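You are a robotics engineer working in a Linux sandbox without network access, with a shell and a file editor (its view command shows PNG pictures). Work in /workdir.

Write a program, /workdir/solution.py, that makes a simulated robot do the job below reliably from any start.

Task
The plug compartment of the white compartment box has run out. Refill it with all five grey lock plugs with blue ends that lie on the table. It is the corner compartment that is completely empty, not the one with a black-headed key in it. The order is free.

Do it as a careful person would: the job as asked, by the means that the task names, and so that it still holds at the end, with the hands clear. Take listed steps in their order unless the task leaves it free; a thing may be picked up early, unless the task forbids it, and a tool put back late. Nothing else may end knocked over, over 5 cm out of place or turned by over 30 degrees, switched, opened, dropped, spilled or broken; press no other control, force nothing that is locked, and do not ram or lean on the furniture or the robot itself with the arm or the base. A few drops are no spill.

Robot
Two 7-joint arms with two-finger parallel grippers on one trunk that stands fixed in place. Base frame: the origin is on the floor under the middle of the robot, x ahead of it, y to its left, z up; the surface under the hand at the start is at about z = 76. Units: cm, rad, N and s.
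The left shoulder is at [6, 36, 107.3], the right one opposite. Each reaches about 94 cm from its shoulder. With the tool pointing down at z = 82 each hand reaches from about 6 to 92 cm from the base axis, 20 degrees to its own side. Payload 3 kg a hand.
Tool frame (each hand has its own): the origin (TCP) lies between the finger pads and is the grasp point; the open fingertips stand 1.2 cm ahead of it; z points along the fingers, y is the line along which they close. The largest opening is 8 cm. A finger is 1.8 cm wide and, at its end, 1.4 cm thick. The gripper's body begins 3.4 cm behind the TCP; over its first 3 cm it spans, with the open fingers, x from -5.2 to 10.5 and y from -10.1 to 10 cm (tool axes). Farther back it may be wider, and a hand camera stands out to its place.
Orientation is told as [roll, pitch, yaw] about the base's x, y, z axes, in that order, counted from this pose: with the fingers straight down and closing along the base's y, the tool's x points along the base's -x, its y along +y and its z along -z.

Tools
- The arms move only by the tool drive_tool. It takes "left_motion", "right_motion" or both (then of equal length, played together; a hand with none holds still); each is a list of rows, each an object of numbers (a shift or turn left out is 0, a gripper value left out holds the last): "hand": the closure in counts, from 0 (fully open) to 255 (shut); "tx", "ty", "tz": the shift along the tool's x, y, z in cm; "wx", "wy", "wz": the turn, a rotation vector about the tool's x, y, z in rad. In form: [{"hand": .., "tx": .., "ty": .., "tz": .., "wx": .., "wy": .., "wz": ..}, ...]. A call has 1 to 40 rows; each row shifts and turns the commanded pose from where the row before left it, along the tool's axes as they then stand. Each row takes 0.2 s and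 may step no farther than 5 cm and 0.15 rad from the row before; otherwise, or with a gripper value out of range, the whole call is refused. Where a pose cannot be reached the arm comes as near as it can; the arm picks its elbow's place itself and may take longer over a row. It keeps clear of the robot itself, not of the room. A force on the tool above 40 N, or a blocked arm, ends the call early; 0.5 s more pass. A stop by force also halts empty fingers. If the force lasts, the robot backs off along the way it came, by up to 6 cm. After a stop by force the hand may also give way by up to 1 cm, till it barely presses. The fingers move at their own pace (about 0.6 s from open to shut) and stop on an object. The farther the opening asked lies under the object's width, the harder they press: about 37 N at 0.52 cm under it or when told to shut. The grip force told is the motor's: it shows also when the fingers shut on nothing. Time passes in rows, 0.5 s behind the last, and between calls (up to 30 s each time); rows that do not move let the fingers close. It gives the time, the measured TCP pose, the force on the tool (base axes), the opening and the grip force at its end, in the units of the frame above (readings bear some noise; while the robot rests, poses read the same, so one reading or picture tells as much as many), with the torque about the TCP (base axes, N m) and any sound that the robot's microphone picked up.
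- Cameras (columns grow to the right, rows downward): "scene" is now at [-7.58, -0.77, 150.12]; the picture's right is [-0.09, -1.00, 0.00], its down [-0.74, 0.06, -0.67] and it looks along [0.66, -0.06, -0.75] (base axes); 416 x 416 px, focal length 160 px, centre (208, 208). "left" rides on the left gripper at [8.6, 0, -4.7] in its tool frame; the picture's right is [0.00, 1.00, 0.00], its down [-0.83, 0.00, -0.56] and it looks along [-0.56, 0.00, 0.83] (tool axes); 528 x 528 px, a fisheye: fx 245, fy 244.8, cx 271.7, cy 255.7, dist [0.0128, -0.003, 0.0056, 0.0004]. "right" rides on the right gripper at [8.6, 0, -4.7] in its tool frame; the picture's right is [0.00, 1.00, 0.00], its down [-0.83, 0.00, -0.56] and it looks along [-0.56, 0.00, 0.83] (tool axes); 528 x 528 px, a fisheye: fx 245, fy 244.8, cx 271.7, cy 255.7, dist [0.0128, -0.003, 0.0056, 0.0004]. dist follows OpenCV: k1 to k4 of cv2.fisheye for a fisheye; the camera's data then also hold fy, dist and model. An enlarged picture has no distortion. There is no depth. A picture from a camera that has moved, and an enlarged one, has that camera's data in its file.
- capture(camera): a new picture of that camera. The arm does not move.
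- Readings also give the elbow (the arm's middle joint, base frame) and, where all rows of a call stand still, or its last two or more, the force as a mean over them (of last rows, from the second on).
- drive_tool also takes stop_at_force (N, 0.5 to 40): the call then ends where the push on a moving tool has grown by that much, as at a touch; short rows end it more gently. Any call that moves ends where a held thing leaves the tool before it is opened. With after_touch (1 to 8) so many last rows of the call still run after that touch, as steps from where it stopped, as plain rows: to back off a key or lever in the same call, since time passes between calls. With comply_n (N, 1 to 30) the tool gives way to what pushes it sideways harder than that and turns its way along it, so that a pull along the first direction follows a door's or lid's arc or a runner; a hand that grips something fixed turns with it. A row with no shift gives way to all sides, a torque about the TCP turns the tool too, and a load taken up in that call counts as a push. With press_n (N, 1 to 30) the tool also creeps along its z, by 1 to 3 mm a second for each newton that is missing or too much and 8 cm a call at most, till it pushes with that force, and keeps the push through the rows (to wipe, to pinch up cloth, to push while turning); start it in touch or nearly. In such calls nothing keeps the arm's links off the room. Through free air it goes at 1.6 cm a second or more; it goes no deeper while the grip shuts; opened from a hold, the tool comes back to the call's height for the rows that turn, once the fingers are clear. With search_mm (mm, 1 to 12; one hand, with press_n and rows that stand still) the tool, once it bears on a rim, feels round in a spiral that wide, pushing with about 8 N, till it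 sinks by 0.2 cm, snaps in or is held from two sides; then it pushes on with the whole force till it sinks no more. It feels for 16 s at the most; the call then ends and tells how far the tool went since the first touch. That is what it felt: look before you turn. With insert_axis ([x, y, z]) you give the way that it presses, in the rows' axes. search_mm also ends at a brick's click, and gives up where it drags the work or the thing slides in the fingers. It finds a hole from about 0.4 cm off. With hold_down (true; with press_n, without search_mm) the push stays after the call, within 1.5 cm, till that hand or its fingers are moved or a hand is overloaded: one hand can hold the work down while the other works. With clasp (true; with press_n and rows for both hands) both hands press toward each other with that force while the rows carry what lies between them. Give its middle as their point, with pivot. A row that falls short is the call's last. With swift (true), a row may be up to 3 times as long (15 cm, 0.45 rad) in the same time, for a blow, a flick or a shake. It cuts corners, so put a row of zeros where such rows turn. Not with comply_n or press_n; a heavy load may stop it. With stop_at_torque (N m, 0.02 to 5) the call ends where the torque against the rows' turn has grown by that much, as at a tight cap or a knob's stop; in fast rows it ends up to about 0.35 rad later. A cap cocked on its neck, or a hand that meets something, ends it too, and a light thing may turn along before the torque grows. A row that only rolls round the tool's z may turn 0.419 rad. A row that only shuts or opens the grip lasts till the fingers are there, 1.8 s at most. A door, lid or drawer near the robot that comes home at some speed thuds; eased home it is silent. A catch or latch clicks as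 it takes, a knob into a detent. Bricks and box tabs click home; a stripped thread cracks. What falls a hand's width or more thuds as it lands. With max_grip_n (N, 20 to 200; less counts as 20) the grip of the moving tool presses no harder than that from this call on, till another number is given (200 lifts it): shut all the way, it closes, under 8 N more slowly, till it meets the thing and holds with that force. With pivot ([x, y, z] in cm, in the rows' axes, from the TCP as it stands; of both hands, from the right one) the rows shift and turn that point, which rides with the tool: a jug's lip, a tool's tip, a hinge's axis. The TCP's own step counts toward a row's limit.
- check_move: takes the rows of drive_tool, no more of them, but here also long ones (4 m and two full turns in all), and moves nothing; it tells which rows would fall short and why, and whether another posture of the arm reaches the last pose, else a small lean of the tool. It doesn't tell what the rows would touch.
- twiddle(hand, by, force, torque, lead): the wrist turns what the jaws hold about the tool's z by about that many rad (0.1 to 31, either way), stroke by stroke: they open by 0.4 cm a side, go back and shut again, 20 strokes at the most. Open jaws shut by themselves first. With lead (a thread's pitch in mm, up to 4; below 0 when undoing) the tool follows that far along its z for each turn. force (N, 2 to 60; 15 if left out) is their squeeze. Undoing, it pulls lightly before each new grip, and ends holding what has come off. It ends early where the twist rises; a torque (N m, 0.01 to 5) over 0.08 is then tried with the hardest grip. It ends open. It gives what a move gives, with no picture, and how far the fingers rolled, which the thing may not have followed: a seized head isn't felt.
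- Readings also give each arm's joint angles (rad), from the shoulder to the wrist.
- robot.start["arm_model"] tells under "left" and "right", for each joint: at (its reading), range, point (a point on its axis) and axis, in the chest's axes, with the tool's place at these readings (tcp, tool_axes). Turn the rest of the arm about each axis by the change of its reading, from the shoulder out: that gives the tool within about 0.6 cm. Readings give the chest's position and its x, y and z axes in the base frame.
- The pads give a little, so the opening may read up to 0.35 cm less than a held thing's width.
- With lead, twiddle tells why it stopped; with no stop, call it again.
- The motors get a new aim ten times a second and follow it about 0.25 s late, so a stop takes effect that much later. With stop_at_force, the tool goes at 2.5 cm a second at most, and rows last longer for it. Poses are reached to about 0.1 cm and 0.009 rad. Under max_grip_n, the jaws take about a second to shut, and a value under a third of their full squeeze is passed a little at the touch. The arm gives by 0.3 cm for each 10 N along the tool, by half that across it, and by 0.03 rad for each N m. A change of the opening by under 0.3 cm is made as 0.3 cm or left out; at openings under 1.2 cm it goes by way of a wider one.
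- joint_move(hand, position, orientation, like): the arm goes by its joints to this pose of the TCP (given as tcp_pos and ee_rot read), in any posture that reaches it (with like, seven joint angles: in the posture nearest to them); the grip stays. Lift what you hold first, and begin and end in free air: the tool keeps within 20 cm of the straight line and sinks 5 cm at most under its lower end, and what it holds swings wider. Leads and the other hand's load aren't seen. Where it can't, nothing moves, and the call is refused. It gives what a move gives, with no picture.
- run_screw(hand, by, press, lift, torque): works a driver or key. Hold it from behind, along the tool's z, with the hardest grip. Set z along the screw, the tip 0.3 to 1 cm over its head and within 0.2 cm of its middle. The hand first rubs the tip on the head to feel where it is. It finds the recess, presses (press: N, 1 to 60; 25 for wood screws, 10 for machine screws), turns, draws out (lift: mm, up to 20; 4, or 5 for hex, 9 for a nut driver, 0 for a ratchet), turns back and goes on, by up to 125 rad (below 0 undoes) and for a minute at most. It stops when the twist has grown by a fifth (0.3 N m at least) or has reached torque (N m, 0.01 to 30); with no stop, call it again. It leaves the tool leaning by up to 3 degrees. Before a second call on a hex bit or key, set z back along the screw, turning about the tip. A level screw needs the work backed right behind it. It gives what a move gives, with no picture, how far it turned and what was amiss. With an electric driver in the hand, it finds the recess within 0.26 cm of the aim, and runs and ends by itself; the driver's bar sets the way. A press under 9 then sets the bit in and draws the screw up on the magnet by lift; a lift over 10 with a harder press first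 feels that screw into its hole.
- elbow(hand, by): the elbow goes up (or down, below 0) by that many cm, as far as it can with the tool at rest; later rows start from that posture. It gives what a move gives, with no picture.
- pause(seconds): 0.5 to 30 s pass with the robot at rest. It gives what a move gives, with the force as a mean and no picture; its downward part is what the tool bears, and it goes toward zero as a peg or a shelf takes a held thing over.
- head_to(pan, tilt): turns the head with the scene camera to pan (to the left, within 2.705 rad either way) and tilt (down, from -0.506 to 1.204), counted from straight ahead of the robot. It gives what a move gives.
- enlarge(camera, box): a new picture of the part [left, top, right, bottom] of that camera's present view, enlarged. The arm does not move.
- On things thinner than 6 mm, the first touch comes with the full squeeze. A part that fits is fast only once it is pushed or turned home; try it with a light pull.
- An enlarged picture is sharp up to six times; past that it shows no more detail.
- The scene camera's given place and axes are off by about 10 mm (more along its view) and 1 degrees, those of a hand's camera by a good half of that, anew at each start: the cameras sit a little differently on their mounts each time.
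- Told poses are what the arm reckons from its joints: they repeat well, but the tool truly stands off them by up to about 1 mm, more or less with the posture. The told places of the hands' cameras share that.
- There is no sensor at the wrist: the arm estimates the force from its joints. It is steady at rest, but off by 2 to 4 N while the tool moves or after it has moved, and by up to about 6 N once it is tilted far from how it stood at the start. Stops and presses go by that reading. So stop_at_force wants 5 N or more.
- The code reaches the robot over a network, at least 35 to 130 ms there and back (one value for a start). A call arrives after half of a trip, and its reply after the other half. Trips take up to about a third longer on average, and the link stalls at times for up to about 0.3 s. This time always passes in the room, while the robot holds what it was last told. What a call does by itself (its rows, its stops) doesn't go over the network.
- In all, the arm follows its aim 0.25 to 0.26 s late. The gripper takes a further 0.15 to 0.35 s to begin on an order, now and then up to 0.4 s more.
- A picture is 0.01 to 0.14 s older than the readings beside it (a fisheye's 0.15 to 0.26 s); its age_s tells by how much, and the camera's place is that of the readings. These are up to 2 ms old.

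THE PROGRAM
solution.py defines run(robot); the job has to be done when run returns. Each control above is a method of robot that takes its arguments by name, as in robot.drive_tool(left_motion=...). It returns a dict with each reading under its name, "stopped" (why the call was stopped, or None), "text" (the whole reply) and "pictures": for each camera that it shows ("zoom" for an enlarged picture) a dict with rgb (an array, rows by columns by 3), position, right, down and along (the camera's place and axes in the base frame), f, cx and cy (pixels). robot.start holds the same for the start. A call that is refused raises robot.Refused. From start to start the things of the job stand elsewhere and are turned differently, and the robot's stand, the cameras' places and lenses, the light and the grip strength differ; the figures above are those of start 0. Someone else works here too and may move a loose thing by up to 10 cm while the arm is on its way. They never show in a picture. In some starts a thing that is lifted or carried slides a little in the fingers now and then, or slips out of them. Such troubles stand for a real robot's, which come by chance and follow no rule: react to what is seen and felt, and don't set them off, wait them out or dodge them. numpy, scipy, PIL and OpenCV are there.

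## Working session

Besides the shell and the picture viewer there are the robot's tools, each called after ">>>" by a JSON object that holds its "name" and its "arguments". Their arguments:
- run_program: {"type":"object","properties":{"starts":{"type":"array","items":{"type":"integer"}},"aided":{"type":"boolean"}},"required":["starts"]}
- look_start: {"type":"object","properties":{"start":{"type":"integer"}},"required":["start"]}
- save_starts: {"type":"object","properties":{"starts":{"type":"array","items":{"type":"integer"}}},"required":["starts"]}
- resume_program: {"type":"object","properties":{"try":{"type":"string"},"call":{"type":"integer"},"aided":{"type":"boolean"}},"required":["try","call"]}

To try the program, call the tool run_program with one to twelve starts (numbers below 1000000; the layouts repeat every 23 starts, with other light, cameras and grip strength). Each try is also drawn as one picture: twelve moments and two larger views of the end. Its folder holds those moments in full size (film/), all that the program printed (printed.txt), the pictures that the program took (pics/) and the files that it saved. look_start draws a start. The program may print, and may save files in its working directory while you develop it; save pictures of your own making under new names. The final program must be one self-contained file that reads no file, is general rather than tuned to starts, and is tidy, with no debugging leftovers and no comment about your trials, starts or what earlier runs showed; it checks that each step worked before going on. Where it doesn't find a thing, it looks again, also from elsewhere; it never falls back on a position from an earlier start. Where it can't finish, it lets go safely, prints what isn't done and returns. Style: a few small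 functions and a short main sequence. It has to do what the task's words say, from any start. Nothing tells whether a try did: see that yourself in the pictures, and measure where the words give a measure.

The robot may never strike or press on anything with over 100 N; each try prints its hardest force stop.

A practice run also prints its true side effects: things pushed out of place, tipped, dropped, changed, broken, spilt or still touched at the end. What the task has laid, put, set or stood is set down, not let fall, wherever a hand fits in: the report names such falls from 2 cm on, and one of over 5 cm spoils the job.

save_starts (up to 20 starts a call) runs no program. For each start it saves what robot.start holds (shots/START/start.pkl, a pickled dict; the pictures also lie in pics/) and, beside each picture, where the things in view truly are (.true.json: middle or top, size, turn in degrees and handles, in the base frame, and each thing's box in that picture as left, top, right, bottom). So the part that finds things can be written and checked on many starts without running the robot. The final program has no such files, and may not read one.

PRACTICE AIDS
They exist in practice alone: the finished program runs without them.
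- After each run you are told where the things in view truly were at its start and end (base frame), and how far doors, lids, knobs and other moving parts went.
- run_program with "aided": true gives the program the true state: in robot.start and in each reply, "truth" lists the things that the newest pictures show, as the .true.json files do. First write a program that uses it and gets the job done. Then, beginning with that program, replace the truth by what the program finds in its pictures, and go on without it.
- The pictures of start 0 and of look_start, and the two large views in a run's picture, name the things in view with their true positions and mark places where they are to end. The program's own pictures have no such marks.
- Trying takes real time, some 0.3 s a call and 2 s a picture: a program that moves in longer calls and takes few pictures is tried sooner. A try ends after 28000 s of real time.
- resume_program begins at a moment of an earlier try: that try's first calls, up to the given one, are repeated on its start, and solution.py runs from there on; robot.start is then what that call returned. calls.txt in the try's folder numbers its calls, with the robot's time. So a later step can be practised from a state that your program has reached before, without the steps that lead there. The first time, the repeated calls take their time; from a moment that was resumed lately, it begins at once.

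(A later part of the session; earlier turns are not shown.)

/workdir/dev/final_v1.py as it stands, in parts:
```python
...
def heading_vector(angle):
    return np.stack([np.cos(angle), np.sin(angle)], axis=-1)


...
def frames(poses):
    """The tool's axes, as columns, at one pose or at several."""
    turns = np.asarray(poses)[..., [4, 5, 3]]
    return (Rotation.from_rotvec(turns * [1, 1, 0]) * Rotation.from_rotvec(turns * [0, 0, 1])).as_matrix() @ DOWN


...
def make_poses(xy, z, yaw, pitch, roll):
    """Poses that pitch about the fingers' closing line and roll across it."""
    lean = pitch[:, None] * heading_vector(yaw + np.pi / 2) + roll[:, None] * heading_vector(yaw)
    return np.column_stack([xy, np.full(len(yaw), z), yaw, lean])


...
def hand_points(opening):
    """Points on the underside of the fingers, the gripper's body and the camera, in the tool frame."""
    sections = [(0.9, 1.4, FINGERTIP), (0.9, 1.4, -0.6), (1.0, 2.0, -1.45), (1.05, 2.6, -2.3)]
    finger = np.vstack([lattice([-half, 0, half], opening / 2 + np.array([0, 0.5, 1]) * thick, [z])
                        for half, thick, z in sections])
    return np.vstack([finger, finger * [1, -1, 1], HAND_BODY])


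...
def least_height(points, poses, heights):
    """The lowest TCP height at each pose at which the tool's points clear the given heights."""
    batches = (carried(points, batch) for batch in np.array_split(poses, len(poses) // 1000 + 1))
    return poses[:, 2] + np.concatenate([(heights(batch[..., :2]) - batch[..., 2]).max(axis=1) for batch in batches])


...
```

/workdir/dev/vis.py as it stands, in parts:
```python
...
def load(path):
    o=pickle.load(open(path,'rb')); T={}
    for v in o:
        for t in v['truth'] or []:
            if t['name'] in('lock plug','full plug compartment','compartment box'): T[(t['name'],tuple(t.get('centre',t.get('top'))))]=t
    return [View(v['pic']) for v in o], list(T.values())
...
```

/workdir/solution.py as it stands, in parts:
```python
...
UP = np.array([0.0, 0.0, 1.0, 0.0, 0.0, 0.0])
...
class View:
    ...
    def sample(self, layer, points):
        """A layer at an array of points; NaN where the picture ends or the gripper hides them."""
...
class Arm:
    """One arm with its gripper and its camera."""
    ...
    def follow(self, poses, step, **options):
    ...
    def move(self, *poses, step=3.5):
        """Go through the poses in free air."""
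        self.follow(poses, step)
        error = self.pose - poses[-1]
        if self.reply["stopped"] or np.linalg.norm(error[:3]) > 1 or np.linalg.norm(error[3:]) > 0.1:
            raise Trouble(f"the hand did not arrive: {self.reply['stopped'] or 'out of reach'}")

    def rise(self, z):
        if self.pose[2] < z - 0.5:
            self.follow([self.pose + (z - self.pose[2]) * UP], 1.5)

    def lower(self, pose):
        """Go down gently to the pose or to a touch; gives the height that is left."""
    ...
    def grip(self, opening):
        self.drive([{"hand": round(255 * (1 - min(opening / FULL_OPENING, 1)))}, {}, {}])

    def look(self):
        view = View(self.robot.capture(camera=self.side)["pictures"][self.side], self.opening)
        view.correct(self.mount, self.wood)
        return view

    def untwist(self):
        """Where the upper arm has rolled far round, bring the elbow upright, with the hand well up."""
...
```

View /tmp/m.png

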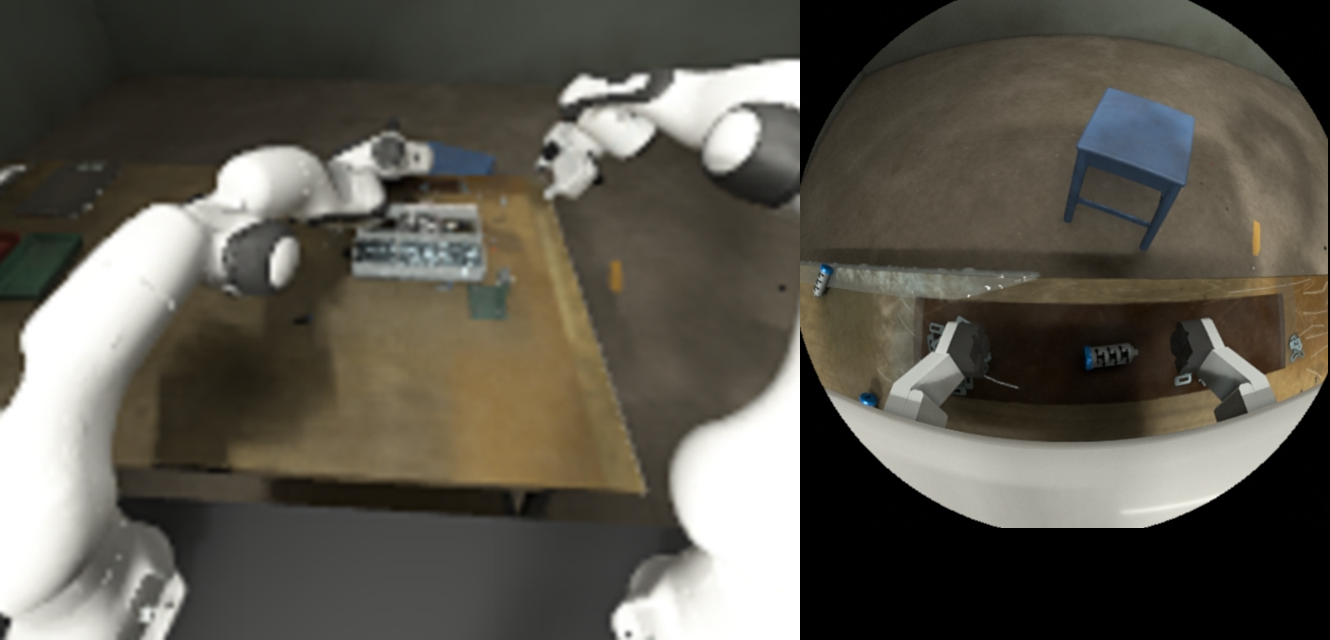

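```bash
cd /workdir && cat runs/020_start22/calls.txt | tr '\n' '|'; cat > /tmp/g2.py <<'E'
import sys; sys.path.insert(0,'/workdir/dev')
import final_v1 as S, numpy as np
np.set_printoptions(suppress=True,precision=2,linewidth=200)
def wrist(p):
    axis = S.frames(p)[:, 2]
    arm = p[:3] - S.WRIST_BEHIND * axis - S.SHOULDER
    side = arm - (arm@axis)*axis; side/=np.linalg.norm(side)
    w = arm - S.WRIST_ASIDE*side
    j6=np.cross(axis,side)
    return np.linalg.norm(w), w+S.SHOULDER, j6
print()
print(wrist(np.array([90.53,5.36,82.45,-3.11,0.01,-0.89])))
c=np.array([90.0,3.3,76.67]); h=np.radians(-84)
for beta in (-10,-21,-30,-39,-48,-54):
  for pitch in (40,45,50):
      out=[]
      for s,shift in ((1.0,0),(1.0,0.35),(1.4,0.35)):
        yaw=np.radians([beta-180.])
        xy=c[:2]-s*S.heading_vector(h)+shift*S.heading_vector(yaw)
        p=min((S.make_poses(xy,0,yaw,np.radians([sg*pitch]),np.zeros(1)) for sg in (1,-1)),key=lambda p:-S.frames(p)[0,0,2])
        p[:,2]=S.least_height(S.hand_points(4),p,lambda xy:76.15)
        st,w,j=wrist(p[0]); out.append(f"st {st:.2f}")
      print(beta,pitch,' | '.join(out),'wrist',w,'j6',j)
E
python3 /tmp/g2.py
```

```text
1 5.0 s drive_tool|2 6.7 s drive_tool|3 11.9 s drive_tool|4 18.7 s drive_tool|5 18.7 s enlarge|6 20.3 s drive_tool|7 20.4 s enlarge|8 22.9 s drive_tool|9 25.2 s drive_tool|10 25.3 s enlarge|11 30.8 s drive_tool|12 30.9 s enlarge|13 34.8 s drive_tool|14 34.8 s enlarge|15 36.4 s drive_tool|16 36.5 s enlarge|17 39.4 s drive_tool|18 41.2 s drive_tool|19 46.9 s drive_tool|20 47.0 s enlarge|21 47.0 s capture|22 49.0 s drive_tool|23 49.1 s enlarge|24 54.7 s drive_tool|25 58.1 s drive_tool|26 58.2 s enlarge|27 58.2 s capture|28 60.2 s drive_tool|29 60.2 s enlarge|30 60.3 s capture|31 61.9 s drive_tool|32 61.9 s enlarge|33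 62.0 s capture|
(np.float64(70.98788213060061), array([70.34, 11.15, 90.49]), array([-0.42, -0.73, -0.53]))
-10 40 st 72.40 | st 72.07 | st 71.89 wrist [70.61 10.95 88.15] j6 [-0.41 -0.89 -0.21]
-10 45 st 72.09 | st 71.76 | st 71.59 wrist [69.96 11.5  86.49] j6 [-0.42 -0.87 -0.26]
-10 50 st 71.98 | st 71.65 | st 71.48 wrist [69.54 12.17 84.85] j6 [-0.43 -0.84 -0.33]
-21 40 st 72.31 | st 71.97 | st 71.80 wrist [70.76 11.86 87.85] j6 [-0.35 -0.94  0.01]
-21 45 st 72.03 | st 71.70 | st 71.53 wrist [69.99 12.13 86.05] j6 [-0.35 -0.94  0.01]
-21 50 st 71.99 | st 71.66 | st 71.49 wrist [69.37 12.33 84.18] j6 [-0.34 -0.94  0.02]
-30 40 st 72.38 | st 72.04 | st 71.87 wrist [71.16 12.51 88.1 ] j6 [-0.28 -0.94  0.19]
-30 45 st 72.07 | st 71.74 | st 71.58 wrist [70.31 12.53 86.42] j6 [-0.26 -0.93  0.24]
-30 50 st 71.98 | st 71.65 | st 71.48 wrist [69.56 12.32 84.74] j6 [-0.23 -0.92  0.31]
-39 40 st 72.60 | st 72.28 | st 72.12 wrist [71.87 13.27 88.7 ] j6 [-0.22 -0.91  0.34]
-39 45 st 72.24 | st 71.92 | st 71.76 wrist [71.03 13.24 87.25] j6 [-0.18 -0.89  0.42]
-39 50 st 72.04 | st 71.73 | st 71.56 wrist [70.29 12.96 85.91] j6 [-0.13 -0.85  0.51]
-48 40 st 73.03 | st 72.73 | st 72.57 wrist [72.9  14.23 89.5 ] j6 [-0.16 -0.88  0.45]
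-48 45 st 72.62 | st 72.32 | st 72.16 wrist [72.14 14.31 88.26] j6 [-0.12 -0.83  0.54]
-48 50 st 72.34 | st 72.05 | st 71.89 wrist [71.47 14.22 87.13] j6 [-0.06 -0.77  0.63]
-54 40 st 73.45 | st 73.18 | st 73.02 wrist [73.77 14.95 90.07] j6 [-0.13 -0.85  0.51]
-54 45 st 73.03 | st 72.75 | st 72.60 wrist [73.08 15.16 88.93] j6 [-0.08 -0.8   0.6 ]
-54 50 st 72.72 | st 72.45 | st 72.29 wrist [72.47 15.25 87.87] j6 [-0.03 -0.73  0.68]
```

```bash
cd /workdir && cp dev/final_v1.py solution.py && cat >> solution.py <<'E'


def run(robot):
    np.set_printoptions(suppress=True, linewidth=200, precision=2)
    R, arm = Arm(robot, "right"), Arm(robot, "left")
    R.follow([np.array([60, -48, 105, 0.8, 0, 0]), np.array([76, -36, 88, np.pi / 2, 0.55, 0])], 3.5)
    def snap(tag):
        r = arm.reply
        print(tag, 'clock %.0f' % r['clock'], arm.pose, 'w', arm.opening, 'F', r['left_ft_force'], 'q', r['left_joint angles'], (r['stopped'] or '')[:100])
        robot.enlarge(camera="right", box=[140, 230, 380, 470])
    hold = np.array([77.1, 0.7, 80.3, np.radians(-89), 0, 0])
    arm.grip(2.0)
    arm.move(hold + 20 * UP); arm.untwist()
    arm.move(hold + 4 * UP)
    print('left', arm.lower(hold))
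    arm.grip(0)
    arm.follow([hold + 2.5 * UP], 0.3)
    goal = hold + [-27, 3, 0, 0, 0, 0]
    arm.follow([goal + 2.5 * UP], 0.9); snap('moved')
    print('left', arm.lower(goal)); snap('down')
    arm.grip(2.0)
    arm.rise(95)
    c, h = np.array([90.0, 3.3, 76.67]), np.radians(-84)
    yaw = np.radians([-25 - 180.])
    xy = c[:2] - 1.0 * heading_vector(h) + 0.25 * heading_vector(yaw)
    p = min((make_poses(xy, 0, yaw, np.radians([s * 48]), np.zeros(1)) for s in (1, -1)), key=lambda p: -frames(p)[0, 0, 2])
    p[:, 2] = least_height(hand_points(5), p, lambda xy: 76.15)
    p = p[0]; print('grasp', p)
    arm.grip(5)
    axis = frames(p)[:, 2]
    hover = p + np.r_[7 * axis / axis[2], 0, 0, 0]
    arm.follow([hover + 10 * UP, hover], 3.5); snap('hover'); arm.look()
    arm.follow([p + 5 * UP], 2); snap('over')
    print('left', arm.lower(p)); snap('at plug'); arm.look()
    arm.grip(0); snap('closed'); arm.look()
    arm.rise(84); snap('up'); arm.look()
E
echo ok
```

```text
ok
```

>>> {"name": "resume_program", "arguments": {"try": "018_start1034", "call": 194, "aided": true}}

```text
start 1034: the program ran to its end; ended at 516 s after 29 calls; force stops 0; side effects: work plug on the floor; sorter was pushed out of place; picture: runs/021_start1034/film.png
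truly, at the start (base frame, cm): full plug compartment top [81.5, 9.8, 76.3], turned 91.0 degrees; lock plug middle [93.3, 29.0, 76.7], turned 151.0 degrees; lock plug middle [83.1, 21.7, 76.7], turned 163.0 degrees; lock plug middle [55.3, -7.1, 76.7], turned 104.0 degrees; lock plug middle [45.6, 20.1, 76.7], turned 101.0 degrees; second key middle [51.8, 35.4, 76.4], turned to 5.3 degrees (shut -150.0, open 150.0); second key middle [56.7, 34.2, 77.3], turned to 52.3 degrees (shut -150.0, open 150.0); key ring middle [57.7, 36.5, 77.6], turned to 30.6 degrees (shut -150.0, open 150.0); key ring middle [53.0, 37.5, 76.4], turned to 30.3 degrees (shut -150.0, open 150.0); second key middle [55.9, 37.8, 77.2], turned to -37.2 degrees (shut -150.0, open 150.0); key pair middle [60.4, 34.3, 78.2], turned -49.0 degrees; key pair middle [57.7, 31.1, 76.3], turned -62.0 degrees; second key middle [55.5, 36.4, 76.3], turned to -49.4 degrees (shut -150.0, open 150.0); key middle [56.9, 28.3, 76.3], turned 117.0 degrees; key pair middle [55.8, 39.6, 76.5], turned 28.0 degrees; key middle [58.9, 34.5, 77.5], turned -149.0 degrees
truly, at the end (base frame, cm): lock plug middle [143.1, 171.3, 0.7], turned -71.0 degrees; full plug compartment top [55.2, 12.7, 77.9], turned 91.0 degrees; raised-window wafer middle [88.7, -2.0, 76.2], turned 21.0 degrees; raised-window wafer middle [88.0, -1.8, 76.1], turned -84.0 degrees; high-window wafer middle [89.8, 11.3, 76.2], turned -137.0 degrees; high-window wafer middle [89.0, 11.5, 76.3], turned -120.0 degrees; high-window wafer middle [89.2, 11.6, 76.1], turned 138.0 degrees; raised-window wafer middle [89.0, -3.0, 76.5], turned 162.0 degrees; raised-window wafer middle [89.1, -3.0, 76.4], turned 79.0 degrees; raised-window wafer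 middle [88.7, -3.2, 76.4], turned -121.0 degrees; raised-window wafer middle [89.6, -3.3, 76.2], turned -84.0 degrees; high-window wafer middle [88.9, 12.3, 76.3], turned -136.0 degrees; raised-window wafer middle [87.7, -3.4, 76.3], turned 41.0 degrees; raised-window wafer middle [88.2, -3.5, 76.1], turned 73.0 degrees; high-window wafer middle [87.8, 12.4, 76.1], turned 1.0 degrees; high-window wafer middle [88.3, 13.0, 76.4], turned -28.0 degrees
truly, parts that move: second key turns from -150 (shut) to 150 (open) degrees: 5.3 at the start, 5.3 to 5.3 on the way, 5.3 at the end; second key turns from -150 (shut) to 150 (open) degrees: 52.3 at the start, 52.3 to 52.3 on the way, 52.3 at the end; key ring turns from -150 (shut) to 150 (open) degrees: 30.6 at the start, 30.6 to 30.6 on the way, 30.6 at the end; key ring turns from -150 (shut) to 150 (open) degrees: 30.3 at the start, 30.3 to 30.3 on the way, 30.3 at the end; second key turns from -150 (shut) to 150 (open) degrees: -37.2 at the start, -37.2 to -37.2 on the way, -37.2 at the end; second key turns from -150 (shut) to 150 (open) degrees: -49.4 at the start, -49.4 to -49.4 on the way, -49.4 at the end; key ring turns from -150 (shut) to 150 (open) degrees: -37.9 at the start, -37.9 to -37.9 on the way, -37.9 at the end; second key turns from -150 (shut) to 150 (open) degrees: -3.5 at the start, -3.5 to -3.5 on the way, -3.5 at the end
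left -0.09000000000000341
moved clock 483 [50.24  3.86 82.94 -1.56  0.    0.01] w 0.29 F [-0.1, 1.3, -15.4] q [0.707, 0.403, -0.073, 2.227, 0.059, 0.518, -0.974] 
left 1.1300000000000097
down clock 488 [50.12  3.69 81.43 -1.55  0.   -0.01] w 0.37 F [0.0, -0.7, -13.4] q [0.71, 0.438, -0.072, 2.229, 0.058, 0.471, -0.956] stopped in row 4 (left hand): the force on the tool changed by as much as was asked; the commanded p
grasp [89.67  4.4  77.62 -3.58 -0.35 -0.76]
hover clock 500 [82.65  7.56 84.53 -3.58 -0.36 -0.76] w 4.99 F [-2.0, -2.1, -0.7] q [0.229, 1.005, 0.073, 1.477, -0.473, -0.187, -2.836] 
over clock 503 [89.61  4.43 82.64 -3.58 -0.36 -0.76] w 4.99 F [-2.2, -1.2, 0.2] q [0.204, 1.356, 0.262, 0.874, -0.393, 0.106, -3.058] 
left 0.2182129294397157
at plug clock 511 [89.66  4.4  77.84 -3.57 -0.35 -0.76] w 4.99 F [-2.5, -0.9, -0.8] q [0.236, 1.566, 0.295, 0.609, -0.372, 0.162, -3.121] 
closed clock 513 [89.65  4.4  77.82 -3.57 -0.35 -0.76] w 0.0 F [-2.1, -0.5, -0.8] q [0.236, 1.566, 0.295, 0.611, -0.374, 0.161, -3.121] 
up clock 515 [89.62  4.41 83.96 -3.57 -0.35 -0.76] w 0.0 F [-2.5, -0.8, -1.7] q [0.199, 1.318, 0.257, 0.911, -0.421, 0.11, -3.018]
```

```bash
cd /workdir && cp dev/final_v1.py solution.py && cmp solution.py runs/018_start1032/solution.py && echo restored && python3 - <<'E'
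import glob, json
from PIL import Image
fs=sorted(glob.glob('/workdir/runs/018_start1032/pics/*_left.png'))[1:]
caps=[int(l.split()[0]) for l in open('/workdir/runs/018_start1032/calls.txt') if 'capture' in l]
m=dict(zip(caps,fs)); print(len(fs),len(caps))
sel=[137,159,166,171,182,197]
W=Image.new('RGB',(1320,880))
for k,c in enumerate(sel):
    print(c,m[c][-12:],json.load(open(m[c][:-4]+'.json'))['position'])
    W.paste(Image.open(m[c]).convert('RGB').crop((140,170,400,430)).resize((440,440),Image.LANCZOS),(k%3*440,k//3*440))
W.save('/tmp/m.png')
E
```

```text
restored
78 78
137 169_left.png [86.81, 14.8, 89.75]
159 193_left.png [66.22, 11.96, 88.7]
166 202_left.png [75.2, 14.61, 87.53]
171 207_left.png [80.8, 23.45, 99.36]
182 219_left.png [80.92, 23.43, 99.39]
197 236_left.png [80.9, 23.49, 99.37]
```

View /tmp/m.png

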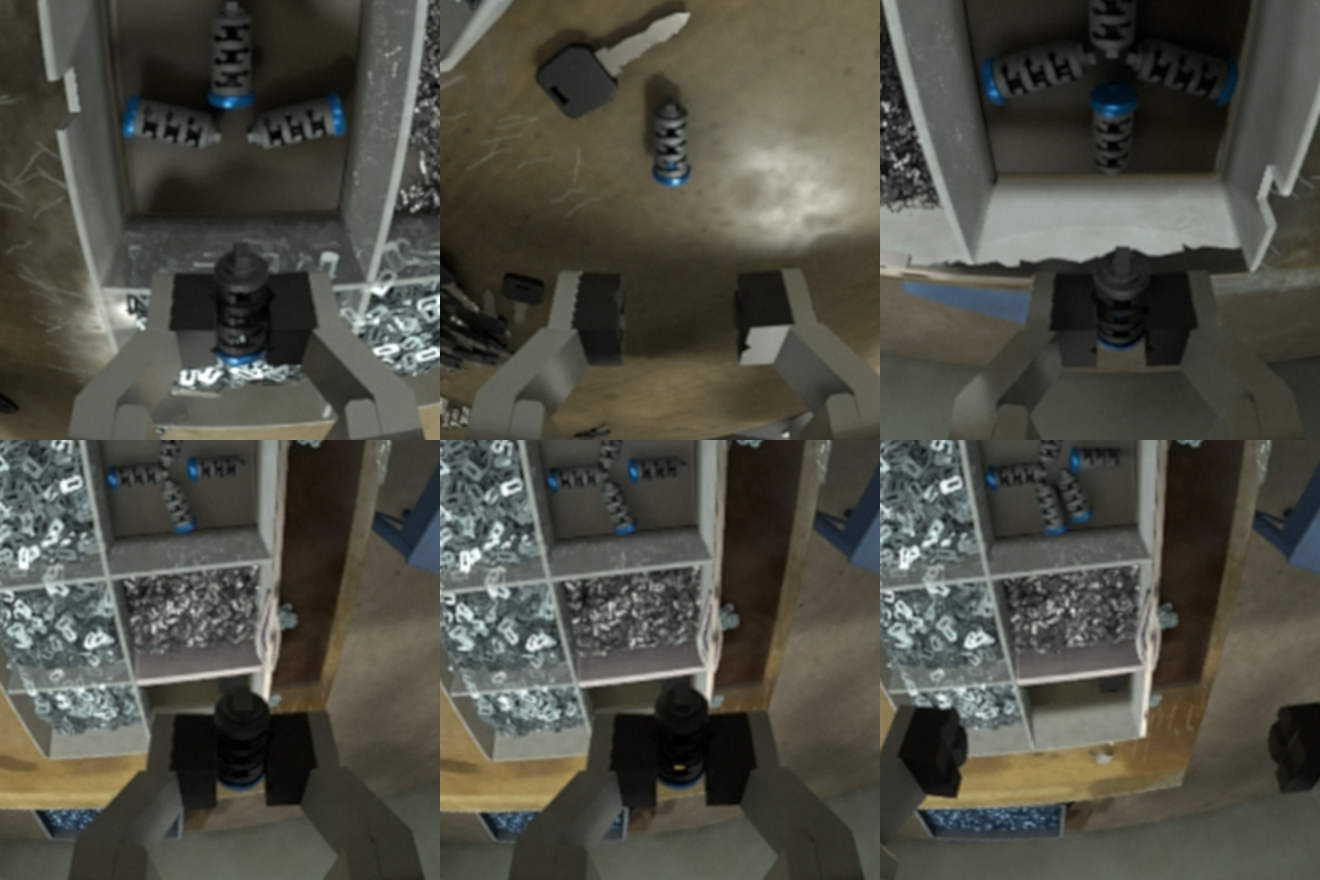

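```bash
cd /workdir && cmp solution.py dev/final_v1.py && python3 -c "
import random; s=random.SystemRandom().sample(range(2000,1000000),12); print(s,[x%23 for x in s])"
```

```text
[354380, 364496, 619797, 570739, 911089, 357056, 141171, 958194, 532855, 640245, 572129, 206553] [19, 15, 16, 17, 13, 4, 20, 14, 14, 17, 4, 13]
```

>>> {"name": "run_program", "arguments": {"starts": [354380,364496,619797,570739,911089,357056,141171,958194,532855,640245,572129,206553]}}

```text
start 354380: the program ran to its end; ended at 492 s after 214 calls; force stops 0; side effects: none; picture: runs/022_start354380/film.png
truly, at the start (base frame, cm): lock plug middle [91.8, 27.8, 76.7], turned -81.0 degrees; full plug compartment top [81.5, 14.8, 76.3], turned 91.0 degrees; lock plug middle [70.2, 25.3, 76.7], turned -136.0 degrees; lock plug middle [58.1, 15.1, 76.7], turned -69.0 degrees; lock plug middle [52.7, -3.5, 76.7], turned 30.0 degrees; lock plug middle [50.7, 11.5, 76.7], turned 62.0 degrees; key pair middle [62.4, 41.4, 79.4], turned 172.0 degrees; key pair middle [60.4, 39.3, 78.2], turned -49.0 degrees; second key middle [56.7, 39.2, 77.3], turned to 52.3 degrees (shut -150.0, open 150.0); key ring middle [57.7, 41.5, 77.6], turned to 30.6 degrees (shut -150.0, open 150.0); key middle [58.9, 39.5, 77.5], turned -149.0 degrees; second key middle [55.9, 42.8, 77.2], turned to -37.2 degrees (shut -150.0, open 150.0); key pair middle [57.7, 36.1, 76.3], turned -62.0 degrees; key middle [56.9, 33.3, 76.3], turned 117.0 degrees; key pair middle [62.6, 40.9, 77.6], turned 106.0 degrees; key ring middle [65.9, 40.8, 78.8], turned to -6.8 degrees (shut -150.0, open 150.0)
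truly, at the end (base frame, cm): lock plug middle [81.8, 17.2, 77.0], turned 6.0 degrees; full plug compartment top [81.6, 14.8, 76.3], turned 91.0 degrees; lock plug middle [82.9, 12.4, 77.0], turned -106.0 degrees; lock plug middle [84.0, 14.7, 77.0], turned -29.0 degrees; lock plug middle [79.5, 15.0, 77.0], turned -178.0 degrees; lock plug middle [81.1, 12.8, 77.0], turned 74.0 degrees; compartment box middle [77.2, 5.7, 78.4], turned 91.0 degrees; high-window wafer middle [88.2, 20.8, 76.3], turned -99.0 degrees; high-window wafer middle [80.9, -2.5, 76.4], turned 17.0 degrees; centre-window wafer middle [78.4, -3.1, 76.4], turned -45.0 degrees; raised-window wafer middle [79.6, -3.4, 76.4], turned 53.0 degrees; key middle [63.2, 17.5, 76.3], turned -102.0 degrees; key middle [84.8, -3.0, 76.6], turned 90.0 degrees; key pair middle [75.5, 33.3, 76.4], turned -4.0 degrees; key ring middle [72.2, 34.4, 76.4], turned to -39.6 degrees (shut -150.0, open 150.0); second key middle [76.4, 37.9, 76.9], turned to 51.1 degrees (shut -150.0, open 150.0)
truly, parts that move: second key turns from -150 (shut) to 150 (open) degrees: 52.3 at the start, 52.3 to 52.3 on the way, 52.3 at the end; key ring turns from -150 (shut) to 150 (open) degrees: 30.6 at the start, 30.6 to 30.6 on the way, 30.6 at the end; second key turns from -150 (shut) to 150 (open) degrees: -37.2 at the start, -37.2 to -37.2 on the way, -37.2 at the end; key ring turns from -150 (shut) to 150 (open) degrees: -6.8 at the start, -6.8 to -6.8 on the way, -6.8 at the end; second key turns from -150 (shut) to 150 (open) degrees: -3.5 at the start, -3.5 to -3.5 on the way, -3.5 at the end; key ring turns from -150 (shut) to 150 (open) degrees: -37.9 at the start, -37.9 to -37.9 on the way, -37.9 at the end;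 second key turns from -150 (shut) to 150 (open) degrees: -2.8 at the start, -2.8 to -2.8 on the way, -2.8 at the end; second key turns from -150 (shut) to 150 (open) degrees: 39.9 at the start, 39.9 to 39.9 on the way, 39.9 at the end
Done: all 5 plugs are in the compartment.

start 364496: the program ran to its end; ended at 492 s after 212 calls; force stops 0; side effects: none; picture: runs/022_start364496/film.png
truly, at the start (base frame, cm): lock plug middle [92.2, 41.2, 76.7], turned -41.0 degrees; full plug compartment top [81.5, 9.8, 76.3], turned 91.0 degrees; lock plug middle [68.3, 18.8, 76.7], turned -33.0 degrees; lock plug middle [48.0, 13.9, 76.7], turned -126.0 degrees; lock plug middle [58.1, 12.5, 76.7], turned 86.0 degrees; lock plug middle [59.8, 0.5, 76.7], turned -106.0 degrees; key ring middle [57.7, 36.5, 77.6], turned to 30.6 degrees (shut -150.0, open 150.0); key pair middle [62.4, 36.4, 79.4], turned 172.0 degrees; second key middle [55.9, 37.8, 77.2], turned to -37.2 degrees (shut -150.0, open 150.0); key pair middle [60.4, 34.3, 78.2], turned -49.0 degrees; second key middle [56.7, 34.2, 77.3], turned to 52.3 degrees (shut -150.0, open 150.0); key pair middle [55.8, 39.6, 76.5], turned 28.0 degrees; second key middle [64.6, 38.7, 78.7], turned to 37.5 degrees (shut -150.0, open 150.0); key ring middle [53.0, 37.5, 76.4], turned to 30.3 degrees (shut -150.0, open 150.0); key middle [58.9, 34.5, 77.5], turned -149.0 degrees; second key middle [55.5, 36.4, 76.3], turned to -49.4 degrees (shut -150.0, open 150.0)
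truly, at the end (base frame, cm): lock plug middle [85.1, 7.8, 77.0], turned -68.0 degrees; full plug compartment top [81.5, 9.8, 76.3], turned 91.0 degrees; lock plug middle [81.2, 7.9, 77.0], turned 106.0 degrees; lock plug middle [83.7, 10.5, 77.0], turned -149.0 degrees; lock plug middle [79.0, 9.8, 77.0], turned 1.0 degrees; lock plug middle [81.0, 11.8, 77.0], turned -89.0 degrees; compartment box middle [77.1, 0.7, 78.4], turned 91.0 degrees; high-window wafer middle [80.9, -7.5, 76.4], turned 17.0 degrees; raised-window wafer middle [79.6, -8.4, 76.4], turned 53.0 degrees; key middle [63.2, 12.5, 76.3], turned -102.0 degrees; key middle [84.7, -8.0, 76.6], turned 90.0 degrees; key pair middle [75.5, 28.3, 76.4], turned -4.0 degrees; key ring middle [72.2, 29.4, 76.4], turned to -39.6 degrees (shut -150.0, open 150.0); second key middle [76.4, 32.9, 76.9], turned to 51.1 degrees (shut -150.0, open 150.0); second key middle [70.2, 30.4, 76.3], turned to 32.5 degrees (shut -150.0, open 150.0); key middle [75.4, 32.6, 76.3], turned -173.0 degrees
truly, parts that move: key ring turns from -150 (shut) to 150 (open) degrees: 30.6 at the start, 30.6 to 30.6 on the way, 30.6 at the end; second key turns from -150 (shut) to 150 (open) degrees: -37.2 at the start, -37.2 to -37.2 on the way, -37.2 at the end; second key turns from -150 (shut) to 150 (open) degrees: 52.3 at the start, 52.3 to 52.3 on the way, 52.3 at the end; second key turns from -150 (shut) to 150 (open) degrees: 37.5 at the start, 37.5 to 37.5 on the way, 37.5 at the end; key ring turns from -150 (shut) to 150 (open) degrees: 30.3 at the start, 30.3 to 30.3 on the way, 30.3 at the end; second key turns from -150 (shut) to 150 (open) degrees: -49.4 at the start, -49.4 to -49.4 on the way, -49.4 at the end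; key ring turns from -150 (shut) to 150 (open) degrees: -37.9 at the start, -40.8 to 45.3 on the way, -39.6 at the end; second key turns from -150 (shut) to 150 (open) degrees: -3.5 at the start, -3.5 to -3.5 on the way, -3.5 at the end
Done: all 5 plugs are in the compartment.

start 619797: the program ran to its end; ended at 502 s after 222 calls; force stops 0; side effects: none; picture: runs/022_start619797/film.png
truly, at the start (base frame, cm): lock plug middle [87.3, 20.9, 76.7], turned -172.0 degrees; full plug compartment top [81.5, 4.8, 76.3], turned 91.0 degrees; lock plug middle [69.9, 20.4, 76.7], turned 179.0 degrees; lock plug middle [52.5, 14.5, 76.7], turned -44.0 degrees; lock plug middle [63.9, 1.3, 76.7], turned 140.0 degrees; lock plug middle [52.7, 6.6, 76.7], turned 130.0 degrees; second key middle [51.8, 30.4, 76.4], turned to 5.3 degrees (shut -150.0, open 150.0); key ring middle [53.0, 32.5, 76.4], turned to 30.3 degrees (shut -150.0, open 150.0); second key middle [55.9, 32.8, 77.2], turned to -37.2 degrees (shut -150.0, open 150.0); key pair middle [55.8, 34.6, 76.5], turned 28.0 degrees; second key middle [56.7, 29.2, 77.3], turned to 52.3 degrees (shut -150.0, open 150.0); second key middle [33.9, 44.3, 76.4], turned to 20.0 degrees (shut -150.0, open 150.0); key ring middle [57.7, 31.5, 77.6], turned to 30.6 degrees (shut -150.0, open 150.0); second key middle [55.5, 31.4, 76.3], turned to -49.4 degrees (shut -150.0, open 150.0); key pair middle [60.4, 29.3, 78.2], turned -49.0 degrees; key middle [57.1, 39.1, 76.3], turned 24.0 degrees
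truly, at the end (base frame, cm): lock plug middle [80.6, 5.2, 77.0], turned -148.0 degrees; full plug compartment top [81.5, 4.8, 76.3], turned 91.0 degrees; lock plug middle [81.5, 7.4, 77.0], turned -180.0 degrees; lock plug middle [84.3, 4.7, 77.0], turned -26.0 degrees; lock plug middle [82.8, 2.8, 77.0], turned -55.0 degrees; lock plug middle [78.5, 5.0, 77.5], turned -178.0 degrees; high-window wafer middle [87.1, 8.2, 76.3], turned 89.0 degrees; high-window wafer middle [88.2, 8.0, 76.4], turned -32.0 degrees; high-window wafer middle [86.9, 9.1, 76.2], turned -75.0 degrees; high-window wafer middle [87.8, 7.4, 76.1], turned 1.0 degrees; high-window wafer middle [89.0, 6.5, 76.3], turned -119.0 degrees; high-window wafer middle [88.3, 9.2, 76.5], turned -92.0 degrees; compartment box middle [77.1, -4.3, 78.4], turned 91.0 degrees; high-window wafer middle [88.9, 7.4, 76.3], turned -135.0 degrees; high-window wafer middle [87.8, 9.7, 76.2], turned -52.0 degrees; high-window wafer middle [89.8, 6.3, 76.2], turned -135.0 degrees
truly, parts that move: second key turns from -150 (shut) to 150 (open) degrees: 5.3 at the start, 5.3 to 5.3 on the way, 5.3 at the end; key ring turns from -150 (shut) to 150 (open) degrees: 30.3 at the start, 30.3 to 30.3 on the way, 30.3 at the end; second key turns from -150 (shut) to 150 (open) degrees: -37.2 at the start, -37.2 to -37.2 on the way, -37.2 at the end; second key turns from -150 (shut) to 150 (open) degrees: 52.3 at the start, 52.3 to 52.3 on the way, 52.3 at the end; second key turns from -150 (shut) to 150 (open) degrees: 20 at the start, 20 to 20 on the way, 20 at the end; key ring turns from -150 (shut) to 150 (open) degrees: 30.6 at the start, 30.6 to 30.6 on the way, 30.6 at the end; second key turns from -150 (shut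) to 150 (open) degrees: -49.4 at the start, -49.4 to -49.4 on the way, -49.4 at the end; key ring turns from -150 (shut) to 150 (open) degrees: -37.9 at the start, -40.8 to 23.6 on the way, -39.6 at the end
Done: all 5 plugs are in the compartment.

start 570739: the program ran to its end; ended at 496 s after 214 calls; force stops 0; side effects: none; picture: runs/022_start570739/film.png
truly, at the start (base frame, cm): lock plug middle [90.8, 16.2, 76.7], turned 104.0 degrees; full plug compartment top [81.5, -0.2, 76.3], turned 91.0 degrees; lock plug middle [78.2, 12.4, 76.7], turned 91.0 degrees; lock plug middle [83.2, 16.9, 76.7], turned 95.0 degrees; lock plug middle [51.2, -9.6, 76.7], turned 173.0 degrees; lock plug middle [57.4, 4.7, 76.7], turned -53.0 degrees; key pair middle [62.4, 26.4, 79.4], turned 172.0 degrees; key pair middle [60.4, 24.3, 78.2], turned -49.0 degrees; key ring middle [57.7, 26.5, 77.6], turned to 30.6 degrees (shut -150.0, open 150.0); second key middle [55.9, 27.8, 77.2], turned to -37.2 degrees (shut -150.0, open 150.0); second key middle [56.7, 24.2, 77.3], turned to 52.3 degrees (shut -150.0, open 150.0); second key middle [64.6, 28.7, 78.7], turned to 37.5 degrees (shut -150.0, open 150.0); key middle [58.9, 24.5, 77.5], turned -149.0 degrees; second key middle [67.6, 27.6, 79.4], turned to 47.5 degrees (shut -150.0, open 150.0); key pair middle [62.6, 25.9, 77.6], turned 106.0 degrees; key pair middle [57.5, 27.3, 76.6], turned -151.0 degrees
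truly, at the end (base frame, cm): lock plug middle [82.0, -0.1, 77.0], turned 64.0 degrees; full plug compartment top [81.5, -0.2, 76.3], turned 91.0 degrees; lock plug middle [79.3, -0.2, 77.0], turned -179.0 degrees; lock plug middle [84.4, -1.3, 77.0], turned -14.0 degrees; lock plug middle [78.7, -3.4, 77.0], turned 165.0 degrees; lock plug middle [80.6, 1.9, 77.5], turned -89.0 degrees; compartment box middle [77.1, -9.3, 78.4], turned 91.0 degrees; key middle [63.2, 2.5, 76.3], turned -102.0 degrees; key pair middle [75.5, 18.3, 76.4], turned -4.0 degrees; raised-window wafer middle [79.6, -18.4, 76.4], turned 53.0 degrees; key middle [84.8, -18.0, 76.6], turned 90.0 degrees; key ring middle [72.2, 19.4, 76.4], turned to -39.6 degrees (shut -150.0, open 150.0); second key middle [70.2, 20.4, 76.3], turned to 32.5 degrees (shut -150.0, open 150.0); second key middle [76.4, 22.9, 76.9], turned to 51.1 degrees (shut -150.0, open 150.0); second key middle [69.0, 20.4, 76.9], turned to 24.1 degrees (shut -150.0, open 150.0); key middle [75.4, 22.6, 76.3], turned -173.0 degrees
truly, parts that move: key ring turns from -150 (shut) to 150 (open) degrees: 30.6 at the start, -40.8 to 30.6 on the way, -39.6 at the end; second key turns from -150 (shut) to 150 (open) degrees: -37.2 at the start, -37.2 to -37.2 on the way, -37.2 at the end; second key turns from -150 (shut) to 150 (open) degrees: 52.3 at the start, 52.3 to 52.3 on the way, 52.3 at the end; second key turns from -150 (shut) to 150 (open) degrees: 37.5 at the start, 37.5 to 37.5 on the way, 37.5 at the end; second key turns from -150 (shut) to 150 (open) degrees: 47.5 at the start, 47.5 to 47.5 on the way, 47.5 at the end; second key turns from -150 (shut) to 150 (open) degrees: 3.8 at the start, 3.8 to 51.1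 on the way, 3.8 at the end; second key turns from -150 (shut) to 150 (open) degrees: 5.3 at the start, 5.3 to 5.3 on the way, 5.3 at the end; second key turns from -150 (shut) to 150 (open) degrees: -49.4 at the start, -49.4 to -49.4 on the way, -49.4 at the end
Done: all 5 plugs are in the compartment.

start 911089: the program ran to its end; ended at 492 s after 214 calls; force stops 0; side effects: none; picture: runs/022_start911089/film.png
truly, at the start (base frame, cm): lock plug middle [69.2, 14.6, 76.7], turned -123.0 degrees; lock plug middle [60.8, -1.8, 76.7], turned 141.0 degrees; lock plug middle [85.3, 22.9, 76.7], turned -102.0 degrees; lock plug middle [56.8, 6.7, 76.7], turned 39.0 degrees; lock plug middle [49.4, -11.6, 76.7], turned -36.0 degrees; second key middle [56.7, 29.3, 77.3], turned to 52.3 degrees (shut -150.0, open 150.0); second key middle [51.8, 30.4, 76.4], turned to 5.3 degrees (shut -150.0, open 150.0); key middle [56.9, 23.3, 76.3], turned 117.0 degrees; key ring middle [57.7, 31.5, 77.6], turned to 30.6 degrees (shut -150.0, open 150.0); key pair middle [60.4, 29.3, 78.2], turned -49.0 degrees; key pair middle [57.7, 26.1, 76.3], turned -62.0 degrees; second key middle [55.9, 32.8, 77.2], turned to -37.2 degrees (shut -150.0, open 150.0); second key middle [55.4, 31.4, 76.3], turned to -49.4 degrees (shut -150.0, open 150.0); key middle [58.9, 29.5, 77.5], turned -149.0 degrees; key pair middle [62.4, 31.4, 79.4], turned 172.0 degrees; key pair middle [55.7, 34.6, 76.5], turned 28.0 degrees
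truly, at the end (base frame, cm): lock plug middle [81.9, 7.3, 77.0], turned -88.0 degrees; full plug compartment top [81.5, 4.8, 76.3], turned 91.0 degrees; lock plug middle [83.8, 4.9, 77.0], turned 151.0 degrees; lock plug middle [80.5, 5.4, 77.0], turned 157.0 degrees; lock plug middle [81.8, 2.5, 77.0], turned 106.0 degrees; lock plug middle [79.2, 4.0, 77.0], turned -11.0 degrees; compartment box middle [77.1, -4.3, 78.4], turned 91.0 degrees; high-window wafer middle [91.0, 8.7, 76.1], turned 83.0 degrees; high-window wafer middle [80.9, -12.5, 76.4], turned 17.0 degrees; centre-window wafer middle [78.4, -13.0, 76.4], turned -45.0 degrees; raised-window wafer middle [79.6, -13.4, 76.4], turned 53.0 degrees; key middle [63.2, 7.5, 76.3], turned -102.0 degrees; key middle [84.8, -13.0, 76.6], turned 90.0 degrees; key pair middle [75.5, 23.4, 76.4], turned -4.0 degrees; key ring middle [72.2, 24.4, 76.4], turned to -39.6 degrees (shut -150.0, open 150.0); second key middle [76.4, 28.0, 76.9], turned to 51.1 degrees (shut -150.0, open 150.0)
truly, parts that move: second key turns from -150 (shut) to 150 (open) degrees: 52.3 at the start, 52.3 to 52.3 on the way, 52.3 at the end; second key turns from -150 (shut) to 150 (open) degrees: 5.3 at the start, 5.3 to 5.3 on the way, 5.3 at the end; key ring turns from -150 (shut) to 150 (open) degrees: 30.6 at the start, -40.8 to 30.6 on the way, -39.6 at the end; second key turns from -150 (shut) to 150 (open) degrees: -37.2 at the start, -37.2 to -37.2 on the way, -37.2 at the end; second key turns from -150 (shut) to 150 (open) degrees: -49.4 at the start, -49.4 to -49.4 on the way, -49.4 at the end; second key turns from -150 (shut) to 150 (open) degrees: -3.5 at the start, -3.5 to -3.5 on the way, -3.5 at the end; second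 key turns from -150 (shut) to 150 (open) degrees: 3.8 at the start, 3.8 to 3.8 on the way, 3.8 at the end; second key turns from -150 (shut) to 150 (open) degrees: -14 at the start, -14 to -14 on the way, -14 at the end
Done: all 5 plugs are in the compartment.

start 357056: the program ran to its end; ended at 489 s after 212 calls; force stops 0; side effects: none; picture: runs/022_start357056/film.png
truly, at the start (base frame, cm): lock plug middle [76.4, 18.5, 76.7], turned 99.0 degrees; full plug compartment top [81.5, 4.8, 76.3], turned 91.0 degrees; lock plug middle [57.3, 3.6, 76.7], turned -20.0 degrees; lock plug middle [52.4, -1.8, 76.7], turned -79.0 degrees; lock plug middle [47.3, -2.3, 76.7], turned 156.0 degrees; lock plug middle [60.1, -5.0, 76.7], turned 161.0 degrees; second key middle [56.7, 29.2, 77.3], turned to 52.3 degrees (shut -150.0, open 150.0); key ring middle [57.7, 31.5, 77.6], turned to 30.6 degrees (shut -150.0, open 150.0); second key middle [51.8, 30.4, 76.4], turned to 5.3 degrees (shut -150.0, open 150.0); second key middle [55.9, 32.8, 77.2], turned to -37.2 degrees (shut -150.0, open 150.0); key pair middle [60.4, 29.3, 78.2], turned -49.0 degrees; second key middle [55.5, 31.4, 76.3], turned to -49.4 degrees (shut -150.0, open 150.0); key pair middle [62.4, 31.4, 79.4], turned 172.0 degrees; key pair middle [55.8, 34.6, 76.5], turned 28.0 degrees; key pair middle [57.7, 26.1, 76.3], turned -62.0 degrees; key middle [58.9, 29.5, 77.5], turned -149.0 degrees
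truly, at the end (base frame, cm): lock plug middle [81.2, 6.7, 77.0], turned 91.0 degrees; full plug compartment top [81.5, 4.8, 76.3], turned 91.0 degrees; lock plug middle [84.0, 4.9, 77.0], turned -15.0 degrees; lock plug middle [79.1, 4.7, 78.2], turned -180.0 degrees; lock plug middle [81.7, 2.5, 77.0], turned -74.0 degrees; compartment box middle [77.1, -4.3, 78.4], turned 91.0 degrees; high-window wafer middle [80.9, -12.5, 76.4], turned 17.0 degrees; raised-window wafer middle [79.6, -13.4, 76.4], turned 53.0 degrees; key middle [63.2, 7.5, 76.3], turned -102.0 degrees; key middle [84.8, -13.0, 76.6], turned 90.0 degrees; key pair middle [75.5, 23.3, 76.4], turned -4.0 degrees; key ring middle [72.2, 24.4, 76.4], turned to -39.6 degrees (shut -150.0, open 150.0); second key middle [76.4, 27.9, 76.9], turned to 51.1 degrees (shut -150.0, open 150.0); key middle [75.4, 27.6, 76.3], turned -173.0 degrees; second key middle [70.2, 25.4, 76.3], turned to 32.5 degrees (shut -150.0, open 150.0); second key middle [69.0, 25.4, 76.9], turned to 24.1 degrees (shut -150.0, open 150.0)
truly, parts that move: second key turns from -150 (shut) to 150 (open) degrees: 52.3 at the start, 52.3 to 52.3 on the way, 52.3 at the end; key ring turns from -150 (shut) to 150 (open) degrees: 30.6 at the start, -40.8 to 30.6 on the way, -39.6 at the end; second key turns from -150 (shut) to 150 (open) degrees: 5.3 at the start, 5.3 to 5.3 on the way, 5.3 at the end; second key turns from -150 (shut) to 150 (open) degrees: -37.2 at the start, -37.2 to -37.2 on the way, -37.2 at the end; second key turns from -150 (shut) to 150 (open) degrees: -49.4 at the start, -49.4 to -49.4 on the way, -49.4 at the end; second key turns from -150 (shut) to 150 (open) degrees: -3.5 at the start, -3.5 to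 -3.5 on the way, -3.5 at the end; second key turns from -150 (shut) to 150 (open) degrees: 3.8 at the start, 3.8 to 3.8 on the way, 3.8 at the end; second key turns from -150 (shut) to 150 (open) degrees: -14 at the start, -14 to -14 on the way, -14 at the end
Done: all 5 plugs are in the compartment.

start 141171: the program ran to its end; ended at 517 s after 215 calls; force stops 0; side effects: none; picture: runs/022_start141171/film.png
truly, at the start (base frame, cm): lock plug middle [62.6, 26.4, 76.7], turned 30.0 degrees; full plug compartment top [81.5, 14.8, 76.3], turned 91.0 degrees; lock plug middle [87.1, 28.0, 76.7], turned -1.0 degrees; lock plug middle [71.8, 24.4, 76.7], turned -118.0 degrees; lock plug middle [59.6, 18.4, 76.7], turned -43.0 degrees; lock plug middle [55.4, -0.8, 76.7], turned 5.0 degrees; second key middle [55.9, 42.8, 77.2], turned to -37.2 degrees (shut -150.0, open 150.0); key ring middle [57.7, 41.5, 77.6], turned to 30.6 degrees (shut -150.0, open 150.0); key pair middle [62.4, 41.4, 79.4], turned 172.0 degrees; key pair middle [60.4, 39.3, 78.2], turned -49.0 degrees; second key middle [56.6, 39.3, 77.3], turned to 52.3 degrees (shut -150.0, open 150.0); key pair middle [55.7, 44.6, 76.5], turned 28.0 degrees; key ring middle [53.0, 42.5, 76.4], turned to 30.3 degrees (shut -150.0, open 150.0); second key middle [64.6, 43.7, 78.7], turned to 37.5 degrees (shut -150.0, open 150.0); second key middle [51.8, 40.4, 76.4], turned to 5.3 degrees (shut -150.0, open 150.0); second key middle [55.4, 41.4, 76.3], turned to -49.4 degrees (shut -150.0, open 150.0)
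truly, at the end (base frame, cm): lock plug middle [79.2, 14.9, 77.0], turned -163.0 degrees; full plug compartment top [81.5, 14.8, 76.3], turned 91.0 degrees; lock plug middle [84.2, 15.0, 77.0], turned 1.0 degrees; lock plug middle [80.7, 12.8, 77.0], turned -87.0 degrees; lock plug middle [82.2, 12.7, 77.0], turned 91.0 degrees; lock plug middle [81.1, 16.9, 77.0], turned 109.0 degrees; compartment box middle [77.1, 5.7, 78.4], turned 91.0 degrees; high-window wafer middle [80.9, -2.5, 76.4], turned 17.0 degrees; centre-window wafer middle [78.4, -3.0, 76.4], turned -45.0 degrees; key middle [63.2, 17.5, 76.3], turned -102.0 degrees; raised-window wafer middle [79.6, -3.4, 76.4], turned 53.0 degrees; key middle [84.8, -3.0, 76.6], turned 90.0 degrees; key pair middle [75.5, 33.4, 76.4], turned -4.0 degrees; key ring middle [72.2, 34.4, 76.4], turned to -39.6 degrees (shut -150.0, open 150.0); second key middle [76.4, 38.0, 76.9], turned to 51.1 degrees (shut -150.0, open 150.0); second key middle [70.2, 35.5, 76.3], turned to 32.5 degrees (shut -150.0, open 150.0)
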